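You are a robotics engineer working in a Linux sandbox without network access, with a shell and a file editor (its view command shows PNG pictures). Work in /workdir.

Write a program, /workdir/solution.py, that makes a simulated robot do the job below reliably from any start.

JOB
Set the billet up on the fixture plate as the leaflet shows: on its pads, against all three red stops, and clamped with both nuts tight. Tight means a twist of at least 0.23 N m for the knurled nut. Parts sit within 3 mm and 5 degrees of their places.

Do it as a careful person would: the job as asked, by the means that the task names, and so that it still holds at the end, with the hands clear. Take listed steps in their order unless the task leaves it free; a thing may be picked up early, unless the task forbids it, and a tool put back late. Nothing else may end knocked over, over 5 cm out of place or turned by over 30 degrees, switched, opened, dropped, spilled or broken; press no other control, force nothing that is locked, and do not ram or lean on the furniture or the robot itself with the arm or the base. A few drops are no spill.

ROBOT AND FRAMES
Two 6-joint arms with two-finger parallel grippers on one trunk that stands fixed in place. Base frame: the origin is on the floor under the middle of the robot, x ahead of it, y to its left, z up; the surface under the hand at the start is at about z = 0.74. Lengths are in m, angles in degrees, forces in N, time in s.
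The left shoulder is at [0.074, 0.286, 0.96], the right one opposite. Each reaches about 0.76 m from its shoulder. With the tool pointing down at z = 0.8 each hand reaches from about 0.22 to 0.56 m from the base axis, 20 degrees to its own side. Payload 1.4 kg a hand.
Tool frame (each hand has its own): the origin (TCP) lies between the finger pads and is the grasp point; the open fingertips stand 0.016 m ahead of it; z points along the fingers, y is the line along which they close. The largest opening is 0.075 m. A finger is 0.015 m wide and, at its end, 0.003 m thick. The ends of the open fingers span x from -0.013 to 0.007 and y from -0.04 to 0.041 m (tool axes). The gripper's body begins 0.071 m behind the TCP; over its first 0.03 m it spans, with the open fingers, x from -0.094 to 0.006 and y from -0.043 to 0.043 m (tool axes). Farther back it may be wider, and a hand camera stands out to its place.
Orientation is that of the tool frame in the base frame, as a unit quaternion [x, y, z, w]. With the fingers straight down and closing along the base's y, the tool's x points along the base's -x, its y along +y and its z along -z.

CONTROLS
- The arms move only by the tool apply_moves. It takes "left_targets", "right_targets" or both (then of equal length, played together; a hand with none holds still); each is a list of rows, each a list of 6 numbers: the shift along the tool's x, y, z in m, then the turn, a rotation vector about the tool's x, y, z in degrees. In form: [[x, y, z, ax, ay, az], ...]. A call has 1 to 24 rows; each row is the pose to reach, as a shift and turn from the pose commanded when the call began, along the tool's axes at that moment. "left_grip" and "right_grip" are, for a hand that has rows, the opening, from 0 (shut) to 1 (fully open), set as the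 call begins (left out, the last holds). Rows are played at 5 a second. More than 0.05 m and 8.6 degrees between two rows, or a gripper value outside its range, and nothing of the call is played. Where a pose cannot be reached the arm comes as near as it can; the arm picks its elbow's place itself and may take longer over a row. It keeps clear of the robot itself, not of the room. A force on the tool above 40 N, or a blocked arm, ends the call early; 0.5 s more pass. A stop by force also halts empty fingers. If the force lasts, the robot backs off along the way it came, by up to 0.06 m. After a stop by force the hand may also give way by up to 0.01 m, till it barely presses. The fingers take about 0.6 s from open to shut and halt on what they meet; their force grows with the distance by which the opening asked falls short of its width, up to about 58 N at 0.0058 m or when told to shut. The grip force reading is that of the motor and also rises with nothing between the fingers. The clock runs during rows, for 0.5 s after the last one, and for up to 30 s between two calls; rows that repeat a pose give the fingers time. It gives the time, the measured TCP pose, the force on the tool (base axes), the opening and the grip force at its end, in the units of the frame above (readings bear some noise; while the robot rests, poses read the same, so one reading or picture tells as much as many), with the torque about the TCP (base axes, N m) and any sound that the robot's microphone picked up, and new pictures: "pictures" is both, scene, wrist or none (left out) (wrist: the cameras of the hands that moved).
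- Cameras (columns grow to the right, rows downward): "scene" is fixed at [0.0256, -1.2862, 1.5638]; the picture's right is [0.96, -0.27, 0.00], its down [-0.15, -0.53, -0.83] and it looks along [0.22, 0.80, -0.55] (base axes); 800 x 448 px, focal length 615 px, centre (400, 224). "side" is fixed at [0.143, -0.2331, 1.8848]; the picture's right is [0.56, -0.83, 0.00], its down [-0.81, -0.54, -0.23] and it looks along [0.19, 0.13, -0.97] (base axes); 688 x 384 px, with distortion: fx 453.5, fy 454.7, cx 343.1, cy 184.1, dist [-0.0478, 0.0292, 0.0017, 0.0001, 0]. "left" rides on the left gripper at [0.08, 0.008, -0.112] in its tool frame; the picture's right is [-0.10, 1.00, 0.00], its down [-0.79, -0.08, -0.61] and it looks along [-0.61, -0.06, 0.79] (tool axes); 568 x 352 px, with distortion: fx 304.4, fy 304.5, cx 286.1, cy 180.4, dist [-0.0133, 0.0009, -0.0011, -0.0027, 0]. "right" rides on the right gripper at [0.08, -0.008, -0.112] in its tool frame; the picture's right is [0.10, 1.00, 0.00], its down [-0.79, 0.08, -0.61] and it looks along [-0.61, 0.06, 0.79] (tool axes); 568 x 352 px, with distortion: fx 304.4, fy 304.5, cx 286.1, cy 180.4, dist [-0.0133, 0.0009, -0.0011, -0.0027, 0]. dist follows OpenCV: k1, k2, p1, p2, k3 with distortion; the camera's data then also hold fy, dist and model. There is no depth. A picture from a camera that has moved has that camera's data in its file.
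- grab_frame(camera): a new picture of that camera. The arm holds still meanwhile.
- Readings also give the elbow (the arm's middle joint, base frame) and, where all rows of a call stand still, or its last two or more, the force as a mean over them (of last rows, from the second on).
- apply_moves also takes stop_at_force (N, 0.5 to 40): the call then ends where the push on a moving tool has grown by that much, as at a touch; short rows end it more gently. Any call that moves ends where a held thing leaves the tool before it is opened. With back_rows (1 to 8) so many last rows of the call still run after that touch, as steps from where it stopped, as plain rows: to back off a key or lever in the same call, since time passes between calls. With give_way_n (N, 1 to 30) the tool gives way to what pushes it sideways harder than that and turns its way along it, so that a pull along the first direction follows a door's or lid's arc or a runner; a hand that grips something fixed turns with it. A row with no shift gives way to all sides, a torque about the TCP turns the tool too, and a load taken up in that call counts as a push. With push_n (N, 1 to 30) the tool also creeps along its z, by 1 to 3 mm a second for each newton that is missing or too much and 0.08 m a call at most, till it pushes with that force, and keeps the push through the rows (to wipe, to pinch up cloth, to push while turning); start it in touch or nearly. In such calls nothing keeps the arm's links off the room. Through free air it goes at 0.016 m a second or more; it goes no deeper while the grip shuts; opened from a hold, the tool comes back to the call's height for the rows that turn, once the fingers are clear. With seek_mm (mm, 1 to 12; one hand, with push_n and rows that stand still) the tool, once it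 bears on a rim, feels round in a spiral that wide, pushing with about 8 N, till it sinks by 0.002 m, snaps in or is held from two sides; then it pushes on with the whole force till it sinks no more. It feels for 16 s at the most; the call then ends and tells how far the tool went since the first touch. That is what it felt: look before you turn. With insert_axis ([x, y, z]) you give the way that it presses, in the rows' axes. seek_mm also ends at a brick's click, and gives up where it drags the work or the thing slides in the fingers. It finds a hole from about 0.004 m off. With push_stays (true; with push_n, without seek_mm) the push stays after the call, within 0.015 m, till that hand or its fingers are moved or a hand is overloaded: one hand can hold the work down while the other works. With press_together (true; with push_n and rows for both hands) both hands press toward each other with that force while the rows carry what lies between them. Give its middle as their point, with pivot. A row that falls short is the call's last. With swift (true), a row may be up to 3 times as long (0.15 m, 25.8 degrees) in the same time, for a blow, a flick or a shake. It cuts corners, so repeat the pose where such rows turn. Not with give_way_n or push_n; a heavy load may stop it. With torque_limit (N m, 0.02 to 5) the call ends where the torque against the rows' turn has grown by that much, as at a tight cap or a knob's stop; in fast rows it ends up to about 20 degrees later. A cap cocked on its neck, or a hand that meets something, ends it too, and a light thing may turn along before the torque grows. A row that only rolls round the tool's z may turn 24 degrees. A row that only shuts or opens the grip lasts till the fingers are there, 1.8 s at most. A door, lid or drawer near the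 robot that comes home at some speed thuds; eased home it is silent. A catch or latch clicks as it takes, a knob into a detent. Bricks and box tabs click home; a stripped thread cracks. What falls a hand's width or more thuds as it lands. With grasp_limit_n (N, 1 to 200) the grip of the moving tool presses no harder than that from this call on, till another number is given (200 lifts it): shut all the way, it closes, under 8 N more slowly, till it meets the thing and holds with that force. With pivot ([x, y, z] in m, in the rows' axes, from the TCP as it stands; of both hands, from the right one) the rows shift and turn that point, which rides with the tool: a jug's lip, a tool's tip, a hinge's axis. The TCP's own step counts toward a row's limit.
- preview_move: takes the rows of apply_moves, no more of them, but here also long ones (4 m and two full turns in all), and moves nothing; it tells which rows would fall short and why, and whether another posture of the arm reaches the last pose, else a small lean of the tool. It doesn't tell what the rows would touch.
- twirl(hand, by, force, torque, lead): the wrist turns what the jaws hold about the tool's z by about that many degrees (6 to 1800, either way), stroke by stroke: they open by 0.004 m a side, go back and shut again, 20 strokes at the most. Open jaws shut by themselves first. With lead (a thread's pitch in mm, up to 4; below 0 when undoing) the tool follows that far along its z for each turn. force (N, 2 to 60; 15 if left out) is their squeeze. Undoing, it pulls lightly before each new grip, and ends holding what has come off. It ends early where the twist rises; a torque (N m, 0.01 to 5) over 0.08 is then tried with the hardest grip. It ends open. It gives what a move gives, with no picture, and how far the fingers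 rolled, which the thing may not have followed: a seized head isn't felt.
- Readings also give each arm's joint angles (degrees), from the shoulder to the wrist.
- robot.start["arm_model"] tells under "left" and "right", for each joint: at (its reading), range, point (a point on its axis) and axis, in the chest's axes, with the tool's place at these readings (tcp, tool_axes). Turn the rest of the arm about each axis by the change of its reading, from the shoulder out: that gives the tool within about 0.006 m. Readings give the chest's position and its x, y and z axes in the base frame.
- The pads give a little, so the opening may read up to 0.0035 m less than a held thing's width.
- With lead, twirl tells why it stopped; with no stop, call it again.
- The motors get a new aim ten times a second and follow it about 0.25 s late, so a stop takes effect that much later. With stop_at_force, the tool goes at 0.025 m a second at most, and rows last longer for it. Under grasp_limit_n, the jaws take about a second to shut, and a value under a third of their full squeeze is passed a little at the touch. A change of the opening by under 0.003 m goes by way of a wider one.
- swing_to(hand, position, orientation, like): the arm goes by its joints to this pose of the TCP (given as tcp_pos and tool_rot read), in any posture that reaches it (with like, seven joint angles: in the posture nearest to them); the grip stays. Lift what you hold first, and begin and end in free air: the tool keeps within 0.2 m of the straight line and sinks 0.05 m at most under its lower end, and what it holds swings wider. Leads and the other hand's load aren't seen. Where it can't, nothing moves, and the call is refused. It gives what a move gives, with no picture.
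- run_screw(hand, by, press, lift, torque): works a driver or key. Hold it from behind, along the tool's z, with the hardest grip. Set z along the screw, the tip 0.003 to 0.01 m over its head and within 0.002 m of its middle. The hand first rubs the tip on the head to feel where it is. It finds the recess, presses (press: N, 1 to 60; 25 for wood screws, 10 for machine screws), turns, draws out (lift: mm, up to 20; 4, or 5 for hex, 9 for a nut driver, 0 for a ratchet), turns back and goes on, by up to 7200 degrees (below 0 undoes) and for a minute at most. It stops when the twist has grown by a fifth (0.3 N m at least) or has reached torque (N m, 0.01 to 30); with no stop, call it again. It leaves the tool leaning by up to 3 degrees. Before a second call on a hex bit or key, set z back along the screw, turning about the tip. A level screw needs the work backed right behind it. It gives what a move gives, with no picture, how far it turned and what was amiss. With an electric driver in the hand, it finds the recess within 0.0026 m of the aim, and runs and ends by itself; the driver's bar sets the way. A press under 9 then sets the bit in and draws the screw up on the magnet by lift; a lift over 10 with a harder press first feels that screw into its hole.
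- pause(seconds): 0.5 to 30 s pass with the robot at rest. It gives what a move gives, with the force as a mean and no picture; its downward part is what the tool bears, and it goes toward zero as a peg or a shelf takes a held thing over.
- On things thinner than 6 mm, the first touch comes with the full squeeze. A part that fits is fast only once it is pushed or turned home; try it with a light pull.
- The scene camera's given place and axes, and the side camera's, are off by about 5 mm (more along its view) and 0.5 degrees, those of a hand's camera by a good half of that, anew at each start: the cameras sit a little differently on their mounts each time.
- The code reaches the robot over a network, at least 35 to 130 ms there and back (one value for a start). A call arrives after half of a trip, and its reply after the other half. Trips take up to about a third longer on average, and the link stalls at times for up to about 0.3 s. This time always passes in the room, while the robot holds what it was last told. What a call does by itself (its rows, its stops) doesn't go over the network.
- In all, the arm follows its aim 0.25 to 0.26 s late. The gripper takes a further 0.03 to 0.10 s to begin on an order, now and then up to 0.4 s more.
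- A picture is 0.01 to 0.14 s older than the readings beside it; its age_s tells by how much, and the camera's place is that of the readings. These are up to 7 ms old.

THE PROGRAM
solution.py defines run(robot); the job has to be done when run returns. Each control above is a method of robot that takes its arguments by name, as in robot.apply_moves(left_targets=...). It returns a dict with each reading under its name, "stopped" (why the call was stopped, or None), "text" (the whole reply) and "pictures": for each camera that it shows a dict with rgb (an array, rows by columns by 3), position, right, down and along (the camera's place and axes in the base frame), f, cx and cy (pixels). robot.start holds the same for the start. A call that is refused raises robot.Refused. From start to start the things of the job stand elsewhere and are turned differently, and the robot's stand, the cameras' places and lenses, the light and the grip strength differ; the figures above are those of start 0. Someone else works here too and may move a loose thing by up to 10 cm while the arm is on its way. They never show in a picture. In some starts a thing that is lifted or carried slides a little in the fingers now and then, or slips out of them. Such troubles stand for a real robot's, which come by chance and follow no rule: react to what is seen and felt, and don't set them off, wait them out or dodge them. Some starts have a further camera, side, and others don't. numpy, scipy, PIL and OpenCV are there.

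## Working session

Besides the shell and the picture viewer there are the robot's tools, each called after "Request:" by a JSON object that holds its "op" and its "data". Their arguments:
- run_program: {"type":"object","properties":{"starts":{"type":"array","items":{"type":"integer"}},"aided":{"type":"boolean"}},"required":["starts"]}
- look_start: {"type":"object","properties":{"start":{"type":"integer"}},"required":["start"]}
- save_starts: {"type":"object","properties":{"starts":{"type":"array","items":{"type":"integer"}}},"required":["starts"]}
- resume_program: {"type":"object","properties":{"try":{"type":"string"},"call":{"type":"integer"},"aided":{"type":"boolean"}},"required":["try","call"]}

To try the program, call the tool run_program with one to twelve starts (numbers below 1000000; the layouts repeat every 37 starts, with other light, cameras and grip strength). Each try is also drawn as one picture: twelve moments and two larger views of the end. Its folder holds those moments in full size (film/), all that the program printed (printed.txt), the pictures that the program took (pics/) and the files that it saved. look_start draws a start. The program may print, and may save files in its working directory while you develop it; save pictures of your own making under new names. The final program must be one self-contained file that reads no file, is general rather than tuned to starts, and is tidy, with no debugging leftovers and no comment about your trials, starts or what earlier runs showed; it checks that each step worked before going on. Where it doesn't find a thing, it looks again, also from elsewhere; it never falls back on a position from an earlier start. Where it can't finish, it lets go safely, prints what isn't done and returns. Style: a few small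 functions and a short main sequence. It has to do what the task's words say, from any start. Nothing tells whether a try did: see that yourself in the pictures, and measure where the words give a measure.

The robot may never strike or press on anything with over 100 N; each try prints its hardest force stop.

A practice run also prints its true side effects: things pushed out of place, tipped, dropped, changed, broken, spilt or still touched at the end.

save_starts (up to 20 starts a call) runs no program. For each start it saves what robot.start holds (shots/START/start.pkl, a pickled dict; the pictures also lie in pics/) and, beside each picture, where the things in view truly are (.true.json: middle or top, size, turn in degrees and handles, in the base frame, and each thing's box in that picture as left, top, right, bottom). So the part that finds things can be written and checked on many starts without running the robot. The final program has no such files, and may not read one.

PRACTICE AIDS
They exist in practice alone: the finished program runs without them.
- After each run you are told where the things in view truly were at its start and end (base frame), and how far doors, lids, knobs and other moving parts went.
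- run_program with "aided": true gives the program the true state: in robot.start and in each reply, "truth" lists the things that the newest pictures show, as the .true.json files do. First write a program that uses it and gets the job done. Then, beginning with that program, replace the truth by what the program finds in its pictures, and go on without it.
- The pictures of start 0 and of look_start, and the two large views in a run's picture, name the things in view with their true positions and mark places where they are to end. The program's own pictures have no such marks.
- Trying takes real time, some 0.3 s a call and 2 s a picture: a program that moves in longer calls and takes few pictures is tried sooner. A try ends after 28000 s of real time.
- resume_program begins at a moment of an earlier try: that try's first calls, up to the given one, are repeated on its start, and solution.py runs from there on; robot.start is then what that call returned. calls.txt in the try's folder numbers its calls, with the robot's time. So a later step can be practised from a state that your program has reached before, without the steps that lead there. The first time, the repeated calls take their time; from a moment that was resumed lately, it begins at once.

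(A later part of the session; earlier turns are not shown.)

```bash
cd /workdir; cat src/e_fit.py src/f_parts.py src/g_find.py src/h_plan.py
```

```text
# ---------------------------------------------------------------- fitting a shape to the edges in pictures

def outline(shape, place, view, blockers):
    """Points on the edges that the view shows of the shape, and each one's extent in the picture."""
    points, along, *normals = np.concatenate([solid.edges for solid in shape]).transpose(1, 0, 2)
    eye = apply(inv(place), view.eye)
    first, second = (np.sum(normal * (eye - points), axis=1) > 0 for normal in normals)
    keep = (first != second) | (first & (np.sum(normals[0] * normals[1], axis=1) < 0.96))
    points, along = apply(place, points[keep]), along[keep] @ place[:3, :3].T
    pixels = view.project(points)
    keep = np.all((pixels > 6) & (pixels < np.array(view.rgb.shape[1::-1]) - 6), axis=1)
    hand = [(solid, view.tool @ pose(shift), 0.0006) for solid, shift in hand_solids(view.opening)]
    for solid, where, margin in [(solid, place, -0.0003) for solid in shape] + [(*b, -0.0003) for b in blockers] + hand:
        keep &= ~solid.hides(apply(inv(where), points), apply(inv(where), view.eye), margin)
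    return points[keep], (view.project(points + along) - pixels)[keep]


def edge_evidence(view, points, extents):
    """For each set of points, how clearly an edge runs through them in the given directions."""
    pixels = view.project(points).astype(np.float32)
    dx, dy = (cv2.remap(slope, pixels, None, cv2.INTER_LINEAR) for slope in view.slopes())
    lengths = np.linalg.norm(extents, axis=1)
    tx, ty = (extents / lengths[:, None]).astype(np.float32).T[..., None]
    across, along = (np.sqrt(np.einsum("ijk,ijk->ij", v, v)) for v in (dx * ty - dy * tx, dx * tx + dy * ty))
    return np.log((across + 0.015) / (0.7 * along + 0.02)) @ lengths / lengths.sum()


def fit(shape, place, view, pivot, shifts, turns=(), blockers=()):
    """The shift and the turn about `pivot`, within those given, that best fit the edges; and how clear these are."""
    points, extents = outline(shape, place, view, blockers)
    freedoms, best = np.array([np.r_[s, 0, 0, 0] for s in shifts] + [np.r_[0, 0, 0, t] for t in turns]), 0
    if np.linalg.norm(extents, axis=1).sum() < 20:
        return np.zeros(6), 0.0
    random = np.random.default_rng(0)
    for reach in (1, 0.3, 0.15, 0.08, 0.04, 0.02):
        trials = np.clip(best + reach * random.uniform(-1, 1, (100 * len(freedoms) ** 2 if reach == 1 else 60, len(freedoms))), -1, 1)
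        trials[0] = best
        moves = trials @ freedoms
        turned = (points - pivot) @ Rotation.from_rotvec(-moves[:, 3:], degrees=True).as_matrix()
        scores = edge_evidence(view, turned + pivot + moves[:, None, :3], extents)
        k = np.argmax(scores - 0.03 * np.sum(trials**2, axis=1))
        best = trials[k]
    return moves[k], scores[k]


def moved(place, pivot, move):
    return pose(pivot) @ twist(move) @ pose(-pivot) @ place


def measure(kind, place, views, reach, slack=(0.02, 0.02, 0.002), blockers=()):
    """Fits a part in each view. Gives the place where the lines of sight meet, and each view's score for clear edges there."""
    middle = apply(place, [0, 0, kind.height / 2])
    turns = [] if kind.round and abs(place[2, 2]) > 0.7 else [UP * reach * (1500 if kind.round else 700)]
    planes = np.array([null_space([middle - view.eye]).T for view in views])
    moves, scores = map(np.array, zip(*(fit(kind.shape, place, view, middle, reach * plane, turns, blockers) for view, plane in zip(views, planes))))
    across, misses = planes.transpose(0, 2, 1) @ planes, 0
    errors = np.array([0.05 * np.sum((view.eye - middle) ** 2) for view in views])
    for _ in range(6):
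        weights = np.maximum(scores, 0.01) ** 2 / (errors**2 + misses**2)
        firmness = np.diag(np.power(slack, -2)) + np.tensordot(weights, across, 1)
        shift = np.linalg.solve(firmness, np.einsum("i,ijk,ik->j", weights, across, moves[:, :3]))
        misses = np.linalg.norm(np.einsum("ijk,ik->ij", across, moves[:, :3] - shift), axis=1)
    spin = np.average(moves[:, 3:], axis=0, weights=weights)
    return moved(place, middle, np.r_[shift, spin]), scores * np.exp(-(misses / (0.003 + errors)) ** 2)


# ---------------------------------------------------------------- the parts and their seats

class Kind:
    """A kind of part; its frame is at the middle of its underside. Sizes are given in mm.

    width: between the fingers; low: height of the fingertips on it; along: where on its x it may be gripped;
    entry: how far over its seat it first has to fit; drop: how far over its seat it is let go;
    seats: x, y, z and turn on the plate; spins: the turns that leave it the same; tilts: those at which it can rest.
    """

    def __init__(self, name, shape, width=0, low=0, entry=0, seats=(), spins=range(0, 360, 15), tilts=(0,), along=(0,), drop=0):
        self.name, self.shape, self.spins, self.tilts, self.along = name, shape, spins, tilts, along
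        self.width, self.low, self.entry, self.drop = np.array([width, low, entry, drop]) / 1000
        self.seats = [pose([x, y, z / 1000], turn("z", yaw)) for x, y, z, yaw in seats]
        self.corners = np.concatenate([solid.corners for solid in shape])
        self.height, self.round = self.corners[:, 2].max(), len(spins) > 2

    def laid(self, spot, tilt):
        """The part's place when it rests at this tilt with its main body over the spot."""
        axes = turn("y", tilt)
        return spot @ pose([-axes[0, 2] * self.shape[0].corners[:, 2].mean(), 0, -np.min(self.corners @ axes[2])], axes)

    def like(self, place, other):
        """The same place, with the part turned about its own axis to match another place as far as it is symmetric."""
        spin = inv(place) @ other
        spin = heading([spin[0, 0] + spin[1, 1], spin[1, 0] - spin[0, 1]])
        return place @ pose(rotation=turn("z", spin if self.round else min(self.spins, key=lambda s: abs(wrap(s - spin)))))


def peg(name, width, height, low, holes):
    return Kind(name, [rod(width, 13, height), rod(8, 0, 13)], width, low, 13, [(*hole, -13, 0) for hole in holes], tilts=(0, 90, 180))


STRAP_SIDE = [(-47, 0), (47, 0), (47, 4.5), (32.5, 12), (-47, 12)]
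PAD = peg("pad", 16, 27, 17, PAD_HOLES)
STOP = peg("stop", 16, 45, 28, STOP_HOLES)
PILLAR = peg("heel pillar", 20, 57, 39, HEEL_HOLES)
BILLET = Kind("billet", [block((-52, 52), (-28, 28), (0, 30))], 56, 14, 18, [(0.004, 0, 14, 90)], (0, 180))
STRAP = Kind("strap", [Solid([(x, y, z) for x, z in STRAP_SIDE for y in (-13, 13)]), rod(9, 12, 12.1, 4, 5.5)], 26, 2.5, 26,
             [(0, -0.0855, 44, 90), (0, 0.0855, 44, -90)], (0,), along=(-3, -28, 22))
WASHER = Kind("washer", [rod(23, 0, 5), rod(9.5, 5, 5.1)], 23, -2, 14, [(*stud, 56, 0) for stud in STUDS], drop=4)
NUT = Kind("nut", [rod(29.5, 10, 20), rod(16, 0, 10), rod(8.5, 20, 20.1)], 29.5, 8, 9, [(*stud, 61, 0) for stud in STUDS], tilts=(0, 56, 90, 180))
PEGS = PAD, STOP, PILLAR
STEPS = PAD, STOP, BILLET, PILLAR, STRAP, WASHER, NUT

RACK = Kind("rack", [block((-70, 70), (-70, 70), (0, 20))], 140, 0, 0, [(x, y, 7, 0) for x in (-0.05, 0, 0.05) for y in (-0.05, 0, 0.05)], (0, 180))
STAND = Kind("washer stand", [block((-50, 50), (-22, 22), (0, 6))], 44, 0, 0, [(x, 0, 18, 0) for x in (-0.028, 0.028)], (0, 180))
PLATE = Kind("plate", [block((-75, 75), (-155, 155), (-25, 0))]
             + [rod(size, 0, top, y=1000 * y) for _, y in STUDS for size, top in ((15, 7), (8, 70))])
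LEAFLET = Kind("leaflet", [block((15 * k - 4, 200), (-215, 215), (0, 26 * k + 20)) for k in range(11)])
TRUNK = Kind("trunk", [block((-100, 168), (-500, 500), (600, 853))] + [rod(100, 800, 1100, x=60, y=y) for y in (-300, 300)])


# ---------------------------------------------------------------- finding the parts

class Thing:
    def __init__(self, kind, place, score=0.0):
        self.kind, self.place, self.score, self.seated = kind, place, score, False

    @property
    def centre(self):
        return apply(self.place, [0, 0, self.kind.height / 2])

    def covers(self, point, margin=0.0):
        """Whether the thing lies at, over or under this point."""
        column = apply(inv(self.place), [[*point[:2], z] for z in np.arange(TABLE, TABLE + 0.12, 0.003)])
        return any(solid.distance(column).min() < margin for solid in self.kind.shape)


def ramp(value, zero, one):
    return np.clip((value - zero) / (one - zero), 0, 1)


def table_colour(views):
    """Light, green and warmth of the table top as one camera shows it."""
    pixels = np.concatenate([np.dstack(v.tones())[10:120:8, 100:460:8].reshape(-1, 3) for v in views])
    return np.median(pixels[pixels[:, 1] > np.percentile(pixels[:, 1], 70) - 0.03], axis=0)


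@functools.lru_cache(maxsize=48)
def colour_maps(view):
    """How far each pixel has each of the parts' colours; NaN on the hand."""
    light, green, warm = (blur(c, 0.8) - t for c, t in zip(view.tones(), view.arm.table))
    grey = ramp(green, -0.03, -0.09) * ramp(np.abs(warm + 0.02), 0.22, 0.14)
    maps = {"yellow": ramp(warm, 0.3, 0.55) * ramp(green, -0.15, -0.05), "red": ramp(green, -0.2, -0.35) * ramp(warm, 0.3, 0.6),
            "wood": ramp(np.abs(warm - 0.27), 0.17, 0.1) * ramp(np.abs(green + 0.05), 0.1, 0.06),
            "dark": grey * ramp(light, -0.1, -0.4), "grey": grey, "pale": ramp(green, -0.03, -0.07)}
    return {name: np.where(hand_mask(view) > 0, image, np.nan).astype(np.float16) for name, image in maps.items()}


def mosaic(views, colour, centre, half, step):
    """A map of one colour on the level of `centre`, mostly from the views that are nearest."""
    total = weights = 0
    x, y = (np.linspace(c - h, c + h, round(2 * h / step) + 1, dtype=np.float32) for c, h in zip(centre, half))
    for view in views:
        image, eye = view.flat(np.float32(colour_maps(view)[colour]), pose(centre), half, step), np.float32(view.eye)
        weight = np.isfinite(image) / ((x[:, None] - eye[0]) ** 2 + (y - eye[1]) ** 2 + 0.06) ** 4
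        total, weights = total + weight * np.nan_to_num(image), weights + weight
    return total / (weights + 1)


def patches(views, colour, size, centre, half, count, least=0.2):
    """The best matches for a level patch of that colour and size, with their strength."""
    step, band = 0.002, 0.004 + min(size) / 6
    image, n = mosaic(views, colour, centre, half, step), round((np.hypot(*size) / 2 + band) / step)
    grid, yaws, matches = np.dstack(np.mgrid[-n:n + 1, -n:n + 1]) * step, range(0, 180, 6) if max(size) > 0.03 else [0], []
    for yaw in yaws:
        beyond = np.max(np.abs(grid @ turn("z", yaw)[:2, :2]) - np.divide(size, 2), axis=2) if len(yaws) > 1 else np.linalg.norm(grid, axis=2) - size[0] / 2
        inside, around = beyond < 0, (beyond > step / 2) & (beyond < band + step / 2)
        matches.append(cv2.filter2D(image, -1, inside / inside.sum() - around / around.sum()))
    best, found = np.max(matches, axis=0), []
    while len(found) < count and best.max() > least:
        i, j = np.unravel_index(best.argmax(), best.shape)
        yaw = yaws[np.argmax([match[i, j] for match in matches])]
        found.append((best.max(), pose(centre + [i * step - half[0], j * step - half[1], 0], turn("z", yaw))))
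        cv2.circle(best, (int(j), int(i)), round((0.5 * size[0] + 0.4 * size[1]) / step), 0, -1)
    return found


def best_views(views, kind, place, count=4):
    """The nearest views that show the thing clear of the hand."""
    corners, good = apply(place, kind.corners), []
    for view in sorted(views, key=lambda v: np.linalg.norm(v.eye - place[:3, 3])):
        pixels = view.project(corners).astype(np.float32)[None]
        if len(good) < count and cv2.remap(hand_mask(view), pixels, None, cv2.INTER_NEAREST).mean() > (0.7 if kind.round else 0.5):
            good.append(view)
    return good


def best_posture(kind, spot, lying, views, blockers):
    """Of the ways in which a part may rest at this spot, the one with the most edges in the views, and its score."""
    def tried(place, seeing):
        place, scores = measure(kind, place, seeing, 0.007, blockers=blockers)
        return scores @ [np.linalg.norm(outline(kind.shape, place, view, blockers)[1], axis=1).sum() for view in seeing], place, scores.mean()

    yaws = (range(0, 360, 24) if kind in (PAD, NUT) else (0, 180)) if lying or kind is STRAP else (0,)
    places = [kind.laid(spot @ pose(rotation=turn("z", yaw)), tilt) for tilt in kind.tilts if (tilt % 180 > 0) == lying for yaw in yaws]
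    if len(places) > 4:
        places = sorted(places, key=lambda place: -tried(place, views[:1])[0])[:4]
    return max((tried(place, views) for place in places), key=lambda t: t[0])[1:]


SIGNS = {  # for each way of resting: lying or not, and the colour, size and height of the patch that it shows
    RACK: [(False, "wood", (0.14, 0.14), 0.02)],
    STAND: [(False, "wood", (0.1, 0.044), 0.006)],
    BILLET: [(False, "grey", (0.104, 0.056), 0.03)],
    STRAP: [(False, "dark", (0.094, 0.026), 0.009)],
    NUT: [(False, "yellow", (0.03, 0.03), 0.017), (True, "yellow", (0.026, 0.026), 0.014)],
    STOP: [(False, "red", (0.016, 0.016), 0.038), (True, "red", (0.032, 0.016), 0.008)],
    PAD: [(False, "yellow", (0.016, 0.016), 0.022), (True, "yellow", (0.016, 0.016), 0.008)],
    WASHER: [(False, "grey", (0.024, 0.024), 0.005)],
    PILLAR: [(False, "grey", (0.02, 0.02), 0.057), (True, "grey", (0.044, 0.016), 0.016)],
}


def find_leaflet(views, plate):
    """The leaflet's place, from its pale lower edge beyond the plate."""
    step, half, centre = 0.004, np.array([0.3, 0.45]), np.r_[plate[:2, 3] + [0.3, 0], TABLE]
    image, grid, found = mosaic(views, "pale", centre, half, step), np.dstack(np.mgrid[-60:61, -60:61]) * step, []
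    for yaw in range(-30, 31, 2):
        x, y = (grid @ turn("z", yaw)[:2, :2]).transpose(2, 0, 1)
        inside, around = (x > 0) & (x < 0.03) & (abs(y) < 0.21), (abs(x) < 0.03) & (abs(y) < 0.235)
        match = cv2.filter2D(image, -1, (2.0 * inside - around) / inside.sum())[35:115]
        i, j = np.unravel_index(match.argmax(), match.shape)
        found.append((match.max(), pose(centre + [(i + 35) * step - half[0], j * step - half[1], 0], turn("z", yaw))))
    return Thing(LEAFLET, *max(found, key=lambda f: f[0])[::-1])


# ---------------------------------------------------------------- planning grasps

GRIP, TIP_CORNERS = np.array([0.0015, 0, 0.012]), np.array([[0.0065, 0, 0.016], [-0.0045, 0, 0.014]])
FINGER_SKIN = np.concatenate([solid.skin(0.006) for solid in FINGERS[1]])
BODY_SKIN = np.concatenate([solid.skin(0.016) for solid in PALM + [CAMERA]])
GAP = 0.016


def hand_points(opening):
    finger = FINGER_SKIN + [0, opening / 2, 0]
    return np.concatenate([finger, finger * [1, -1, 1]])


class Heights:
    """A map of how high the bodies stand, with each of the margins around them."""

    STEP, CORNER, MARGINS = 0.002, np.array([-0.2, -0.9]), np.array([0.002, 0.004, 0.006, 0.01, 0.016])

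    def __init__(self, bodies):
        heights = np.full((600, 900), TABLE, np.float32)
        for solid, place in bodies:
            corners = apply(place, solid.corners)
            mask = np.zeros(heights.shape, np.uint8)
            cv2.fillConvexPoly(mask, cv2.convexHull(self.cells(corners)[:, ::-1].astype(np.int32)), 1)
            heights[mask > 0] = np.maximum(heights[mask > 0], corners[:, 2].max())
        discs = (cv2.getStructuringElement(cv2.MORPH_ELLIPSE, (2 * round(m / self.STEP) + 1,) * 2) for m in self.MARGINS)
        self.maps = np.dstack([cv2.dilate(heights, disc) for disc in discs])

    def cells(self, points):
        return np.clip(np.round((points[:, :2] - self.CORNER) / self.STEP).astype(int), 0, [599, 899])

    def margin(self, points, over=0.0):
        """The widest margin with which all the points stay that far over everything; 0 if there is none."""
        i, j = self.cells(points).T
        return np.max(self.MARGINS * np.all(self.maps[i, j] < points[:, 2:] - over, axis=0))

    def clearance(self, tool, opening, over=0.001):
        return min(self.margin(apply(tool, hand_points(opening)), over), self.margin(apply(tool, BODY_SKIN), over + 0.002))


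@functools.lru_cache(maxsize=20000)
def hold(kind, spin, tilt, along):
    """The tool's pose in the frame of a part that it grips."""
    axes = pointing(spin, tilt)
    tips = max(*((GRIP - TIP_CORNERS) @ axes[2]), 0.003)
    return pose([along / 1000, 0, kind.low + tips] - axes @ GRIP, axes)


class Grasp:
    """A pose of an arm's tool at a part, with the widest gap for which there is room; cost is None if it cannot be."""

    def __init__(self, arm, tool, width, lift, heights):
        self.arm, self.tool, self.cost = arm, tool, None
        if tool[2, 2] < -0.3 and (room := arm.room(tool)) > 3 and arm.room(raised(tool, lift)) > 2:
            for gap, extra in ((GAP, 0), (GAP / 2, 3)):
                self.opening = min(width + gap, FULL_OPENING)
                if clearance := heights.clearance(tool, self.opening):
                    lean, roll = np.degrees(np.arccos(min(-tool[2, 2], 1))), arm.joints(tool)[5]
                    self.cost = (lean / 25) ** 2 + (max(20 - room, 0) / 10) ** 2 + (roll / 100) ** 2 + (0.006 / clearance) ** 2 + extra
                    break


def grasps(arms, kind, place, heights, lift):
    """The best grasp of a part at this place, for each arm and way of holding it."""
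    best, up = {}, place[2, :3]
    spins = (heading(up), heading(up) + 180) if kind.round and abs(up[2]) < 0.9 else kind.spins
    tilts = range(-55, 75, 5) if up[2] > 0.9 else range(-180, 180, 5)
    for way in itertools.product(arms, tilts, (0, 180) if kind is STRAP else (0,), kind.along):
        arm, tilt, flip, along = way
        for spin in spins:
            grasp = Grasp(arm, place @ hold(kind, spin + flip, tilt, along), kind.width, lift, heights)
            if grasp.cost is not None:
                grasp.cost += 1.5 * (along != kind.along[0])
                if way not in best or grasp.cost < best[way].cost:
                    best[way] = grasp
    return best


def pickups(bench, thing):
    """The grasps of a thing where it is. The billet may be met a little askew: it lines up as the fingers shut."""
    heights, best = Heights(bench.bodies(thing)), {}
    for yaw, roll in itertools.product((0, -8, 8, -14, 14), (0, -6, 6, -11, 11)) if thing.kind is BILLET else [(0, 0)]:
        askew = moved(thing.place, thing.centre, np.r_[0, 0, 0, thing.place[:3, :3] @ [roll, 0, yaw]])
        for way, grasp in grasps(bench.arms, thing.kind, raised(askew, thing.kind.drop * (thing.place[2, 3] < TABLE + 0.01)), heights, 0.02).items():
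            grasp.cost += (yaw / 7) ** 2 + (roll / 5) ** 2
            grasp.opening = FULL_OPENING if thing.kind is BILLET else grasp.opening
            if way not in best or grasp.cost < best[way].cost:
                best[way] = grasp
    return best


def rests(bench, thing):
    """Places where a part may be put down to be gripped anew, each with its cost."""
    kind, heights, spots = thing.kind, Heights(bench.bodies(thing)), []
    ring = np.array([turn("z", a)[0] * r for a in range(0, 360, 15) for r in (0.01, 0.025, 0.035 if kind.round else 0.05)])
    grid = [np.array([x, y, TABLE]) for x in bench.plate[0, 3] + np.arange(-0.125, 0.16, 0.025) for y in np.arange(-0.45, 0.46, 0.025)]
    for spot in sorted(grid, key=lambda p: sum(np.linalg.norm(p - arm.base) ** 4 for arm in bench.arms)):
        if heights.margin(spot + ring, -0.001) >= 0.006 and all(np.linalg.norm(spot - other) > 0.09 for other in spots):
            spots.append(spot)
    turned = [pose(spot, turn("z", yaw)) for spot in spots[:8] for yaw in range(0, 360, 30)]
    places = [(6 if kind in PEGS else 3, place) for place in (turned[::12] if kind.round else turned)]
    if kind in PEGS:
        holes = [bench.plate @ seat for peg_kind in PEGS for seat in peg_kind.seats]
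        places += [(3, hole) for hole in holes if heights.margin(raised(hole, 0.015)[None, :3, 3]) >= 0.01]
    if kind.round and thing.place[2, 2] < 0.9:
        places += [(3, kind.laid(spot, 90)) for spot in turned]
        places += [(5, kind.laid(spot, 110)) for spot in turned]
    return places


class Move:
    """One carrying of a thing to a place; pick and put are the tool's poses on it at the two ends."""

    def __init__(self, thing, pick, place, put):
        self.thing, self.arm, self.origin, self.place = thing, pick.arm, thing.place, place
        self.pick, self.put = inv(thing.place) @ pick.tool, inv(raised(place, thing.kind.drop)) @ put.tool
        self.openings = pick.opening, put.opening


def first_move(bench, thing, starts, seat, ends):
    """The first move on the cheapest route of a thing to a seat, straight or by way of rests."""
    kind, onward = thing.kind, {way: (grasp.cost, seat, grasp) for way, grasp in ends.items()}
    cheapest = lambda ways: min([(ways[w].cost + onward[w][0], w) for w in ways if w in onward], key=lambda c: c[0], default=(np.inf, None))
    if cheapest(starts)[0] > 9:
        heights = Heights(bench.bodies(thing))
        stops = [(cost, place, grasps(bench.arms, kind, raised(place, kind.drop), heights, 0.02)) for cost, place in rests(bench, thing)]
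        for cost, place, ways in stops * 3:
            cost += cheapest(ways)[0]
            onward.update({w: (cost + g.cost, place, g) for w, g in ways.items() if cost + g.cost < onward.get(w, [np.inf])[0]})
    cost, way = cheapest(starts)
    if way is None:
        return None
    note("plan", kind.name, way[0].side, way[1:], round(starts[way].cost, 1), round(cost, 1), "direct" if onward[way][1] is seat else np.round(onward[way][1][:3, [3, 2]].T, 2).tolist())
    return Move(thing, starts[way], *onward[way][1:])


def plan(bench, kind, doubt):
    """Pairs the loose parts of a kind with the free seats, and gives the next move. `doubt` varies the choice."""
    things, seats, random = bench.loose(kind), bench.free_seats(kind), np.random.default_rng(doubt)
    starts = [pickups(bench, thing) for thing in things]
    for grasp in (grasp for ways in starts for grasp in ways.values()):
        grasp.cost += random.uniform(0, min(doubt, 4))
    near = lambda seat: next((thing for thing in things if thing.covers(seat[:3, 3], 0.004)), None)
    ends = [grasps(bench.arms, kind, raised(seat, kind.drop), Heights(bench.bodies(near(seat))), kind.entry + 0.008) for seat in seats]
    cost = lambda i, j: min([starts[i][way].cost + ends[j][way].cost for way in starts[i] if way in ends[j]], default=99)
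    order = min(itertools.permutations(range(len(seats)), len(things)), key=lambda p: sum(cost(*pair) for pair in enumerate(p)))
    for i, j in sorted(enumerate(order), key=lambda pair: (cost(*pair) < 9, cost(*pair))):
        if near(seats[j]) in (None, things[i]) and (move := first_move(bench, things[i], starts[i], seats[j], ends[j])):
            return move
    raise Trouble(f"no way was found to carry the {kind.name}")
```

```bash
cd /workdir; cat src/i_bench.py src/j_move.py
```

```text
# ---------------------------------------------------------------- the bench and what is on it

TABLE_AREA = np.array([0.51, -0.06]), (0.39, 0.66)


class Bench:
    """The arms, and what is known of the things before them."""

    def __init__(self, robot):
        self.arms = [Arm(robot, side) for side in ("right", "left")]
        self.things = [Thing(TRUNK, pose())]
        self.misses = []  # kind and point of each part that was looked or felt for in vain

    def of(self, *kinds):
        return [thing for thing in self.things if thing.kind in kinds]

    def loose(self, kind):
        return [thing for thing in self.of(kind) if not thing.seated]

    def free_seats(self, kind):
        seats = [self.plate @ seat for seat in kind.seats]
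        return [seat for seat in seats if not any(thing.seated and thing.covers(seat[:3, 3]) for thing in self.of(kind))]

    @property
    def plate(self):
        return self.of(PLATE)[0].place

    def seat_of(self, thing, height=0.003):
        """The free seat that a thing is in or at most this far over, or None."""
        for seat in self.free_seats(thing.kind):
            seat = thing.kind.like(seat, thing.place)
            miss = np.abs(untwist(inv(seat) @ thing.place))
            if max(miss[:2]) < (0.002 if thing.kind is BILLET else 0.0026) and miss[2] < height and max(miss[3:]) < 3:
                return seat
        return None

    def bodies(self, without=None):
        return [(solid, thing.place) for thing in self.things if thing is not without for solid in thing.kind.shape]

    def blockers(self, point, kind):
        """The bodies that may hide a part of this kind at this point."""
        near = [thing for thing in self.things if thing.kind is not kind and thing.covers(point, 0.07)]
        return [(solid, thing.place) for thing in near for solid in thing.kind.shape]

    def support(self, kind, point, lying):
        """The height on which a part at this point rests, and whether that is a seat of its own kind."""
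        seats = [(seat, 0.012 if kind in (STRAP, BILLET) else 0.005, True) for seat in self.free_seats(kind) if kind in STEPS]
        seats += [(self.plate @ seat, 0.005, False) for other in PEGS if kind in PEGS for seat in other.seats]
        seats += [(holder.place @ seat, 0.014, False) for holder in self.of(RACK if kind in PEGS else STAND if kind is WASHER else None) for seat in holder.kind.seats]
        for seat, reach, own in seats:
            if not lying and np.linalg.norm(seat[:2, 3] - point[:2]) < reach:
                return seat[2, 3], own
        under = [thing for thing in self.of(PLATE, RACK, STAND, BILLET) if thing.covers(point, -0.002) and kind in STEPS and thing.kind is not kind]
        return max([PLATE_TOP if thing.kind is PLATE else thing.place[2, 3] + thing.kind.height for thing in under], default=TABLE), False


def candidates(bench, kind, views, centre, half, count, on_plate=False):
    """What looks like this kind in the views around `centre` and is no other known thing; the best first."""
    found = []
    others = [thing for thing in bench.things if (thing.kind is not kind or thing.seated)
              and not (thing.kind in (RACK, STAND) and kind.round) and not (on_plate and thing.kind in (PLATE, BILLET))]
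    for (lying, colour, size, height), level in itertools.product(SIGNS[kind], TABLE + np.arange(6 if on_plate else 2) * 0.02):
        for strength, patch in patches(views, colour, size, np.r_[centre[:2], level + height], half, count):
            point = patch[:3, 3]
            support, own = bench.support(kind, point, lying)
            spot = pose([*point[:2], support], patch[:3, :3])
            if abs(support - level) < 0.012 and (own and on_plate or not any(thing.covers(point, 0.003) for thing in others)):
                if seeing := best_views(views, kind, kind.laid(spot, 90 * lying)):
                    place, score = best_posture(kind, spot, lying, seeing, bench.blockers(point, kind) * kind.round)
                    misled = sum(other is kind and np.linalg.norm(where[:2] - point[:2]) < 0.012 for other, where in bench.misses)
                    found.append(Thing(kind, place, strength * score * 0.6**misled))
    return sorted(found, key=lambda thing: -thing.score)


def take_stock(bench, kind, views, centre, half, on_plate=False):
    """Brings what is known of one kind up to date with these views."""
    wanted = len(bench.free_seats(kind)) if kind in STEPS else 1
    known = bench.loose(kind)
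    for thing in known:
        if seeing := best_views(views, kind, thing.place):
            thing.score = min(thing.score, 0.7 * measure(kind, thing.place, seeing, 0.008, blockers=bench.blockers(thing.centre, kind))[1].max())
    found = candidates(bench, kind, views, centre, half, wanted + (8 if kind.round else 2), on_plate) if wanted else []
    bench.things = [thing for thing in bench.things if thing not in known]
    for thing in sorted(known + found, key=lambda t: -t.score):
        if len(bench.loose(kind)) < wanted and thing.score > 0.25 and not any(other.covers(thing.centre, 0.006) for other in bench.loose(kind)):
            bench.things.append(thing)


# ---------------------------------------------------------------- moving about and looking

SIGHT = np.array([-0.34, 0, 0.94])  # in the tool frame: the camera's best line of sight past the fingers
RINGS = ((0.24, -7, (-50, -15, 20, 55)), (0.31, 4, (40, 0, -40)), (0.38, 15, (-50, -15, 20, 55)), (0.45, 27, (35, 0, -35)))


def travel(bench, arm, end, heights, cargo=np.zeros((0, 3))):
    """Takes the tool up, across and down to a pose, as low as is safe. `cargo`: points of what it holds."""
    for other in bench.arms:
        if other is not arm and not other.parked and end is not arm.home:
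            travel(bench, other, other.home, heights)
    points, start, best = np.concatenate([hand_points(arm.reading("opening")), BODY_SKIN, cargo]), arm.target, (-1, None)
    for height, pulled_in in itertools.product((0.8, 0.83, 0.86, 0.89, 0.93, 0.97), (False, True)):
        stops = [arm.within_reach(raised(tool, max(z - tool[2, 3], 0))) for tool, z in ((start, max(height, min(end[2, 3], 0.93))), (end, height))]
        if pulled_in:
            stops.insert(1, arm.polar(-np.sign(arm.base[1]) * heading(start[:3, 3] + end[:3, 3] - 2 * arm.base), 0.36, height, 0))
        path = stops[:1] + [tool for a, b in zip(stops, stops[1:]) for tool in arm.arc(a, b)]
        margin = min(heights.margin(apply(tool, points), 0.018) for tool in path)
        best = max(best, (margin, path), key=lambda b: b[0])
        if margin == Heights.MARGINS[-1]:
            break
    path, arm.parked, arm.bias = best[1], False, np.zeros(6)
    if not ((path[0][2, 3] < start[2, 3] + 0.002 or arm.line(path[0], 0.02)) and arm.glide(path[1:])
            and (path[-1][2, 3] < end[2, 3] + 0.002 or arm.line(end, 0.02))):
        raise Trouble(f"the {arm.side} arm was stopped on its way: {arm.reply['stopped'] or 'out of reach'}")
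    arm.parked = end is arm.home


def viewpoint(arms, point, heights, used, nearest):
    """The best arm and pose for seeing the point near and unhidden, from another side than the eyes in `used`."""
    sights, choices = [(point - eye) / np.linalg.norm(point - eye) for eye in used], []
    for yaw, pitch in itertools.product(range(0, 360, 15), range(-30, 50, 10)):
        axes = pointing(yaw, pitch)
        apart = min([np.linalg.norm(axes @ SIGHT - sight) for sight in sights], default=1)
        for arm, distance in itertools.product(arms, nearest + np.array([0, 0.04, 0.09, 0.15, 0.23])):
            cost = distance / 0.06 + 4 * (1 + axes[2] @ SIGHT) + 5 * max(0.7 - apart, 0) + abs(wrap(yaw - heading(point - arm.base))) / 90
            choices.append((cost, arm, pose(point - axes @ (distance * SIGHT + arm.mount[:3, 3]), axes)))
    for _, arm, tool in sorted(choices, key=lambda c: c[0]):
        if arm.room(tool) > 3 and heights.clearance(tool, FULL_OPENING, 0.03) > 0.012:
            if heights.margin(np.linspace(point, (tool @ arm.mount)[:3, 3], 40)[6:], -0.004):
                return arm, tool
    raise Trouble("there is no place to look from")


def look_at(bench, arms, point, nearest, count=1, used=()):
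    """Takes close pictures of a point from different sides."""
    heights, views = Heights(bench.bodies()), []
    for _ in range(count):
        arm, tool = viewpoint(arms, point, heights, [*used, *(view.eye for view in views)], nearest)
        travel(bench, arm, tool, heights)
        views.append(arm.look())
    return views


def scan(bench):
    """Pictures of all the table, from high over it."""
    views = []
    for arm in bench.arms:
        arm.swing(raised(arm.target, max(0.97 - arm.target[2, 3], 0)))
        arm.swing(arm.home)
    for arm in bench.arms:
        for radius, pitch, angles in RINGS:
            for inward in angles:
                arm.swing(arm.polar(inward, radius, 0.97, pitch))
                views.append(arm.look())
        arm.swing(arm.home)
        arm.parked = True
    return views


def circle_plate(arm, centre, count):
    """Pictures of the plate with the arm in varied postures."""
    random, views = np.random.default_rng(2), []
    while len(views) < count:
        yaw = heading(centre - arm.base) + (-1) ** len(views) * random.uniform(20, 100)
        axes = pointing(yaw, random.uniform(-35, 45), random.uniform(-15, 15))
        tool = pose(centre + axes @ (SIGHT * random.uniform(0.19, 0.3) / min(axes[2] @ SIGHT, -0.1) - arm.mount[:3, 3]), axes)
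        hand = apply(tool, np.vstack([BODY_SKIN, np.zeros(3)]))
        if arm.room(tool) > 3 and axes[2] @ SIGHT < -0.6 and hand[:, 2].min() > 0.885 and hand[:, 0].min() > 0.15 and hand[:, 0].max() < centre[0] + 0.17:
            arm.swing(tool)
            views.append(arm.look())
    arm.swing(arm.home)
    return views


def get_bearings(bench, views):
    """Finds the plate and calibrates the arms on it; gives all the views with their true poses."""
    guesses = {view: guess_plate(view) for view in views}
    plate = max(guesses.values(), key=lambda guess: guess[0])[1]
    for arm in bench.arms:
        own = [view for view in views if view.arm is arm]
        arm.table, arm.tips = table_colour(own), find_fingertips(own, arm.mount)
        extra = circle_plate(arm, plate[:3, 3], 7)
        guesses.update({view: guess_plate(view) for view in extra})
        for view in sorted(own + extra, key=lambda v: -guesses[v][0])[:8]:
            arm.sight(view, guesses[view][1], (0.008, 0.006, 0.003), (0.03, 6))
        if len(arm.sightings) < 3:
            raise Trouble("the fixture plate was not found")
    plate = calibrate(bench.arms, plate)
    for arm in bench.arms:
        arm.sightings = []
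    for view in guesses:
        view.arm.sight(view.arm.locate(view), plate, (0.008, 0.004), (0.005, 1))
    bench.things.append(Thing(PLATE, calibrate(bench.arms, plate)))
    return [view.arm.locate(view) for view in guesses]


def survey(bench):
    """Finds the plate, the leaflet, the holders and the parts."""
    views = get_bearings(bench, scan(bench))
    bench.things.append(find_leaflet(views, bench.plate))
    for kind in SIGNS:
        take_stock(bench, kind, views, *TABLE_AREA)


def search(bench, kind, point=None):
    """Looks for missing parts: around the point, then wider, then over all the table."""
    def complete(least):
        return sum(thing.score > least for thing in bench.loose(kind)) >= len(bench.free_seats(kind))

    views = []
    for offsets in ([(0, 0)] * 3, [(-0.08, 0), (0, 0.11), (0.08, 0), (0, -0.11)]) if point is not None else ():
        for offset in offsets:
            views += look_at(bench, bench.arms, np.r_[point[:2] + offset, PLATE_TOP + 0.03], 0.26, used=[view.eye for view in views[-2:]])
        for other in (RACK, STAND, kind):
            take_stock(bench, other, views, point, (0.18, 0.2), other is kind)
        note("search", len(views), [(round(t.score, 2), np.round(t.centre, 3), round(t.place[2, 2], 1)) for t in bench.loose(kind)])
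        if complete(0.55):
            return
    views += scan(bench)
    for other in (RACK, STAND, kind):
        take_stock(bench, other, views, *TABLE_AREA, other is kind)
    note("search all", [(round(t.score, 2), np.round(t.centre, 3), round(t.place[2, 2], 1)) for t in bench.loose(kind)])
```

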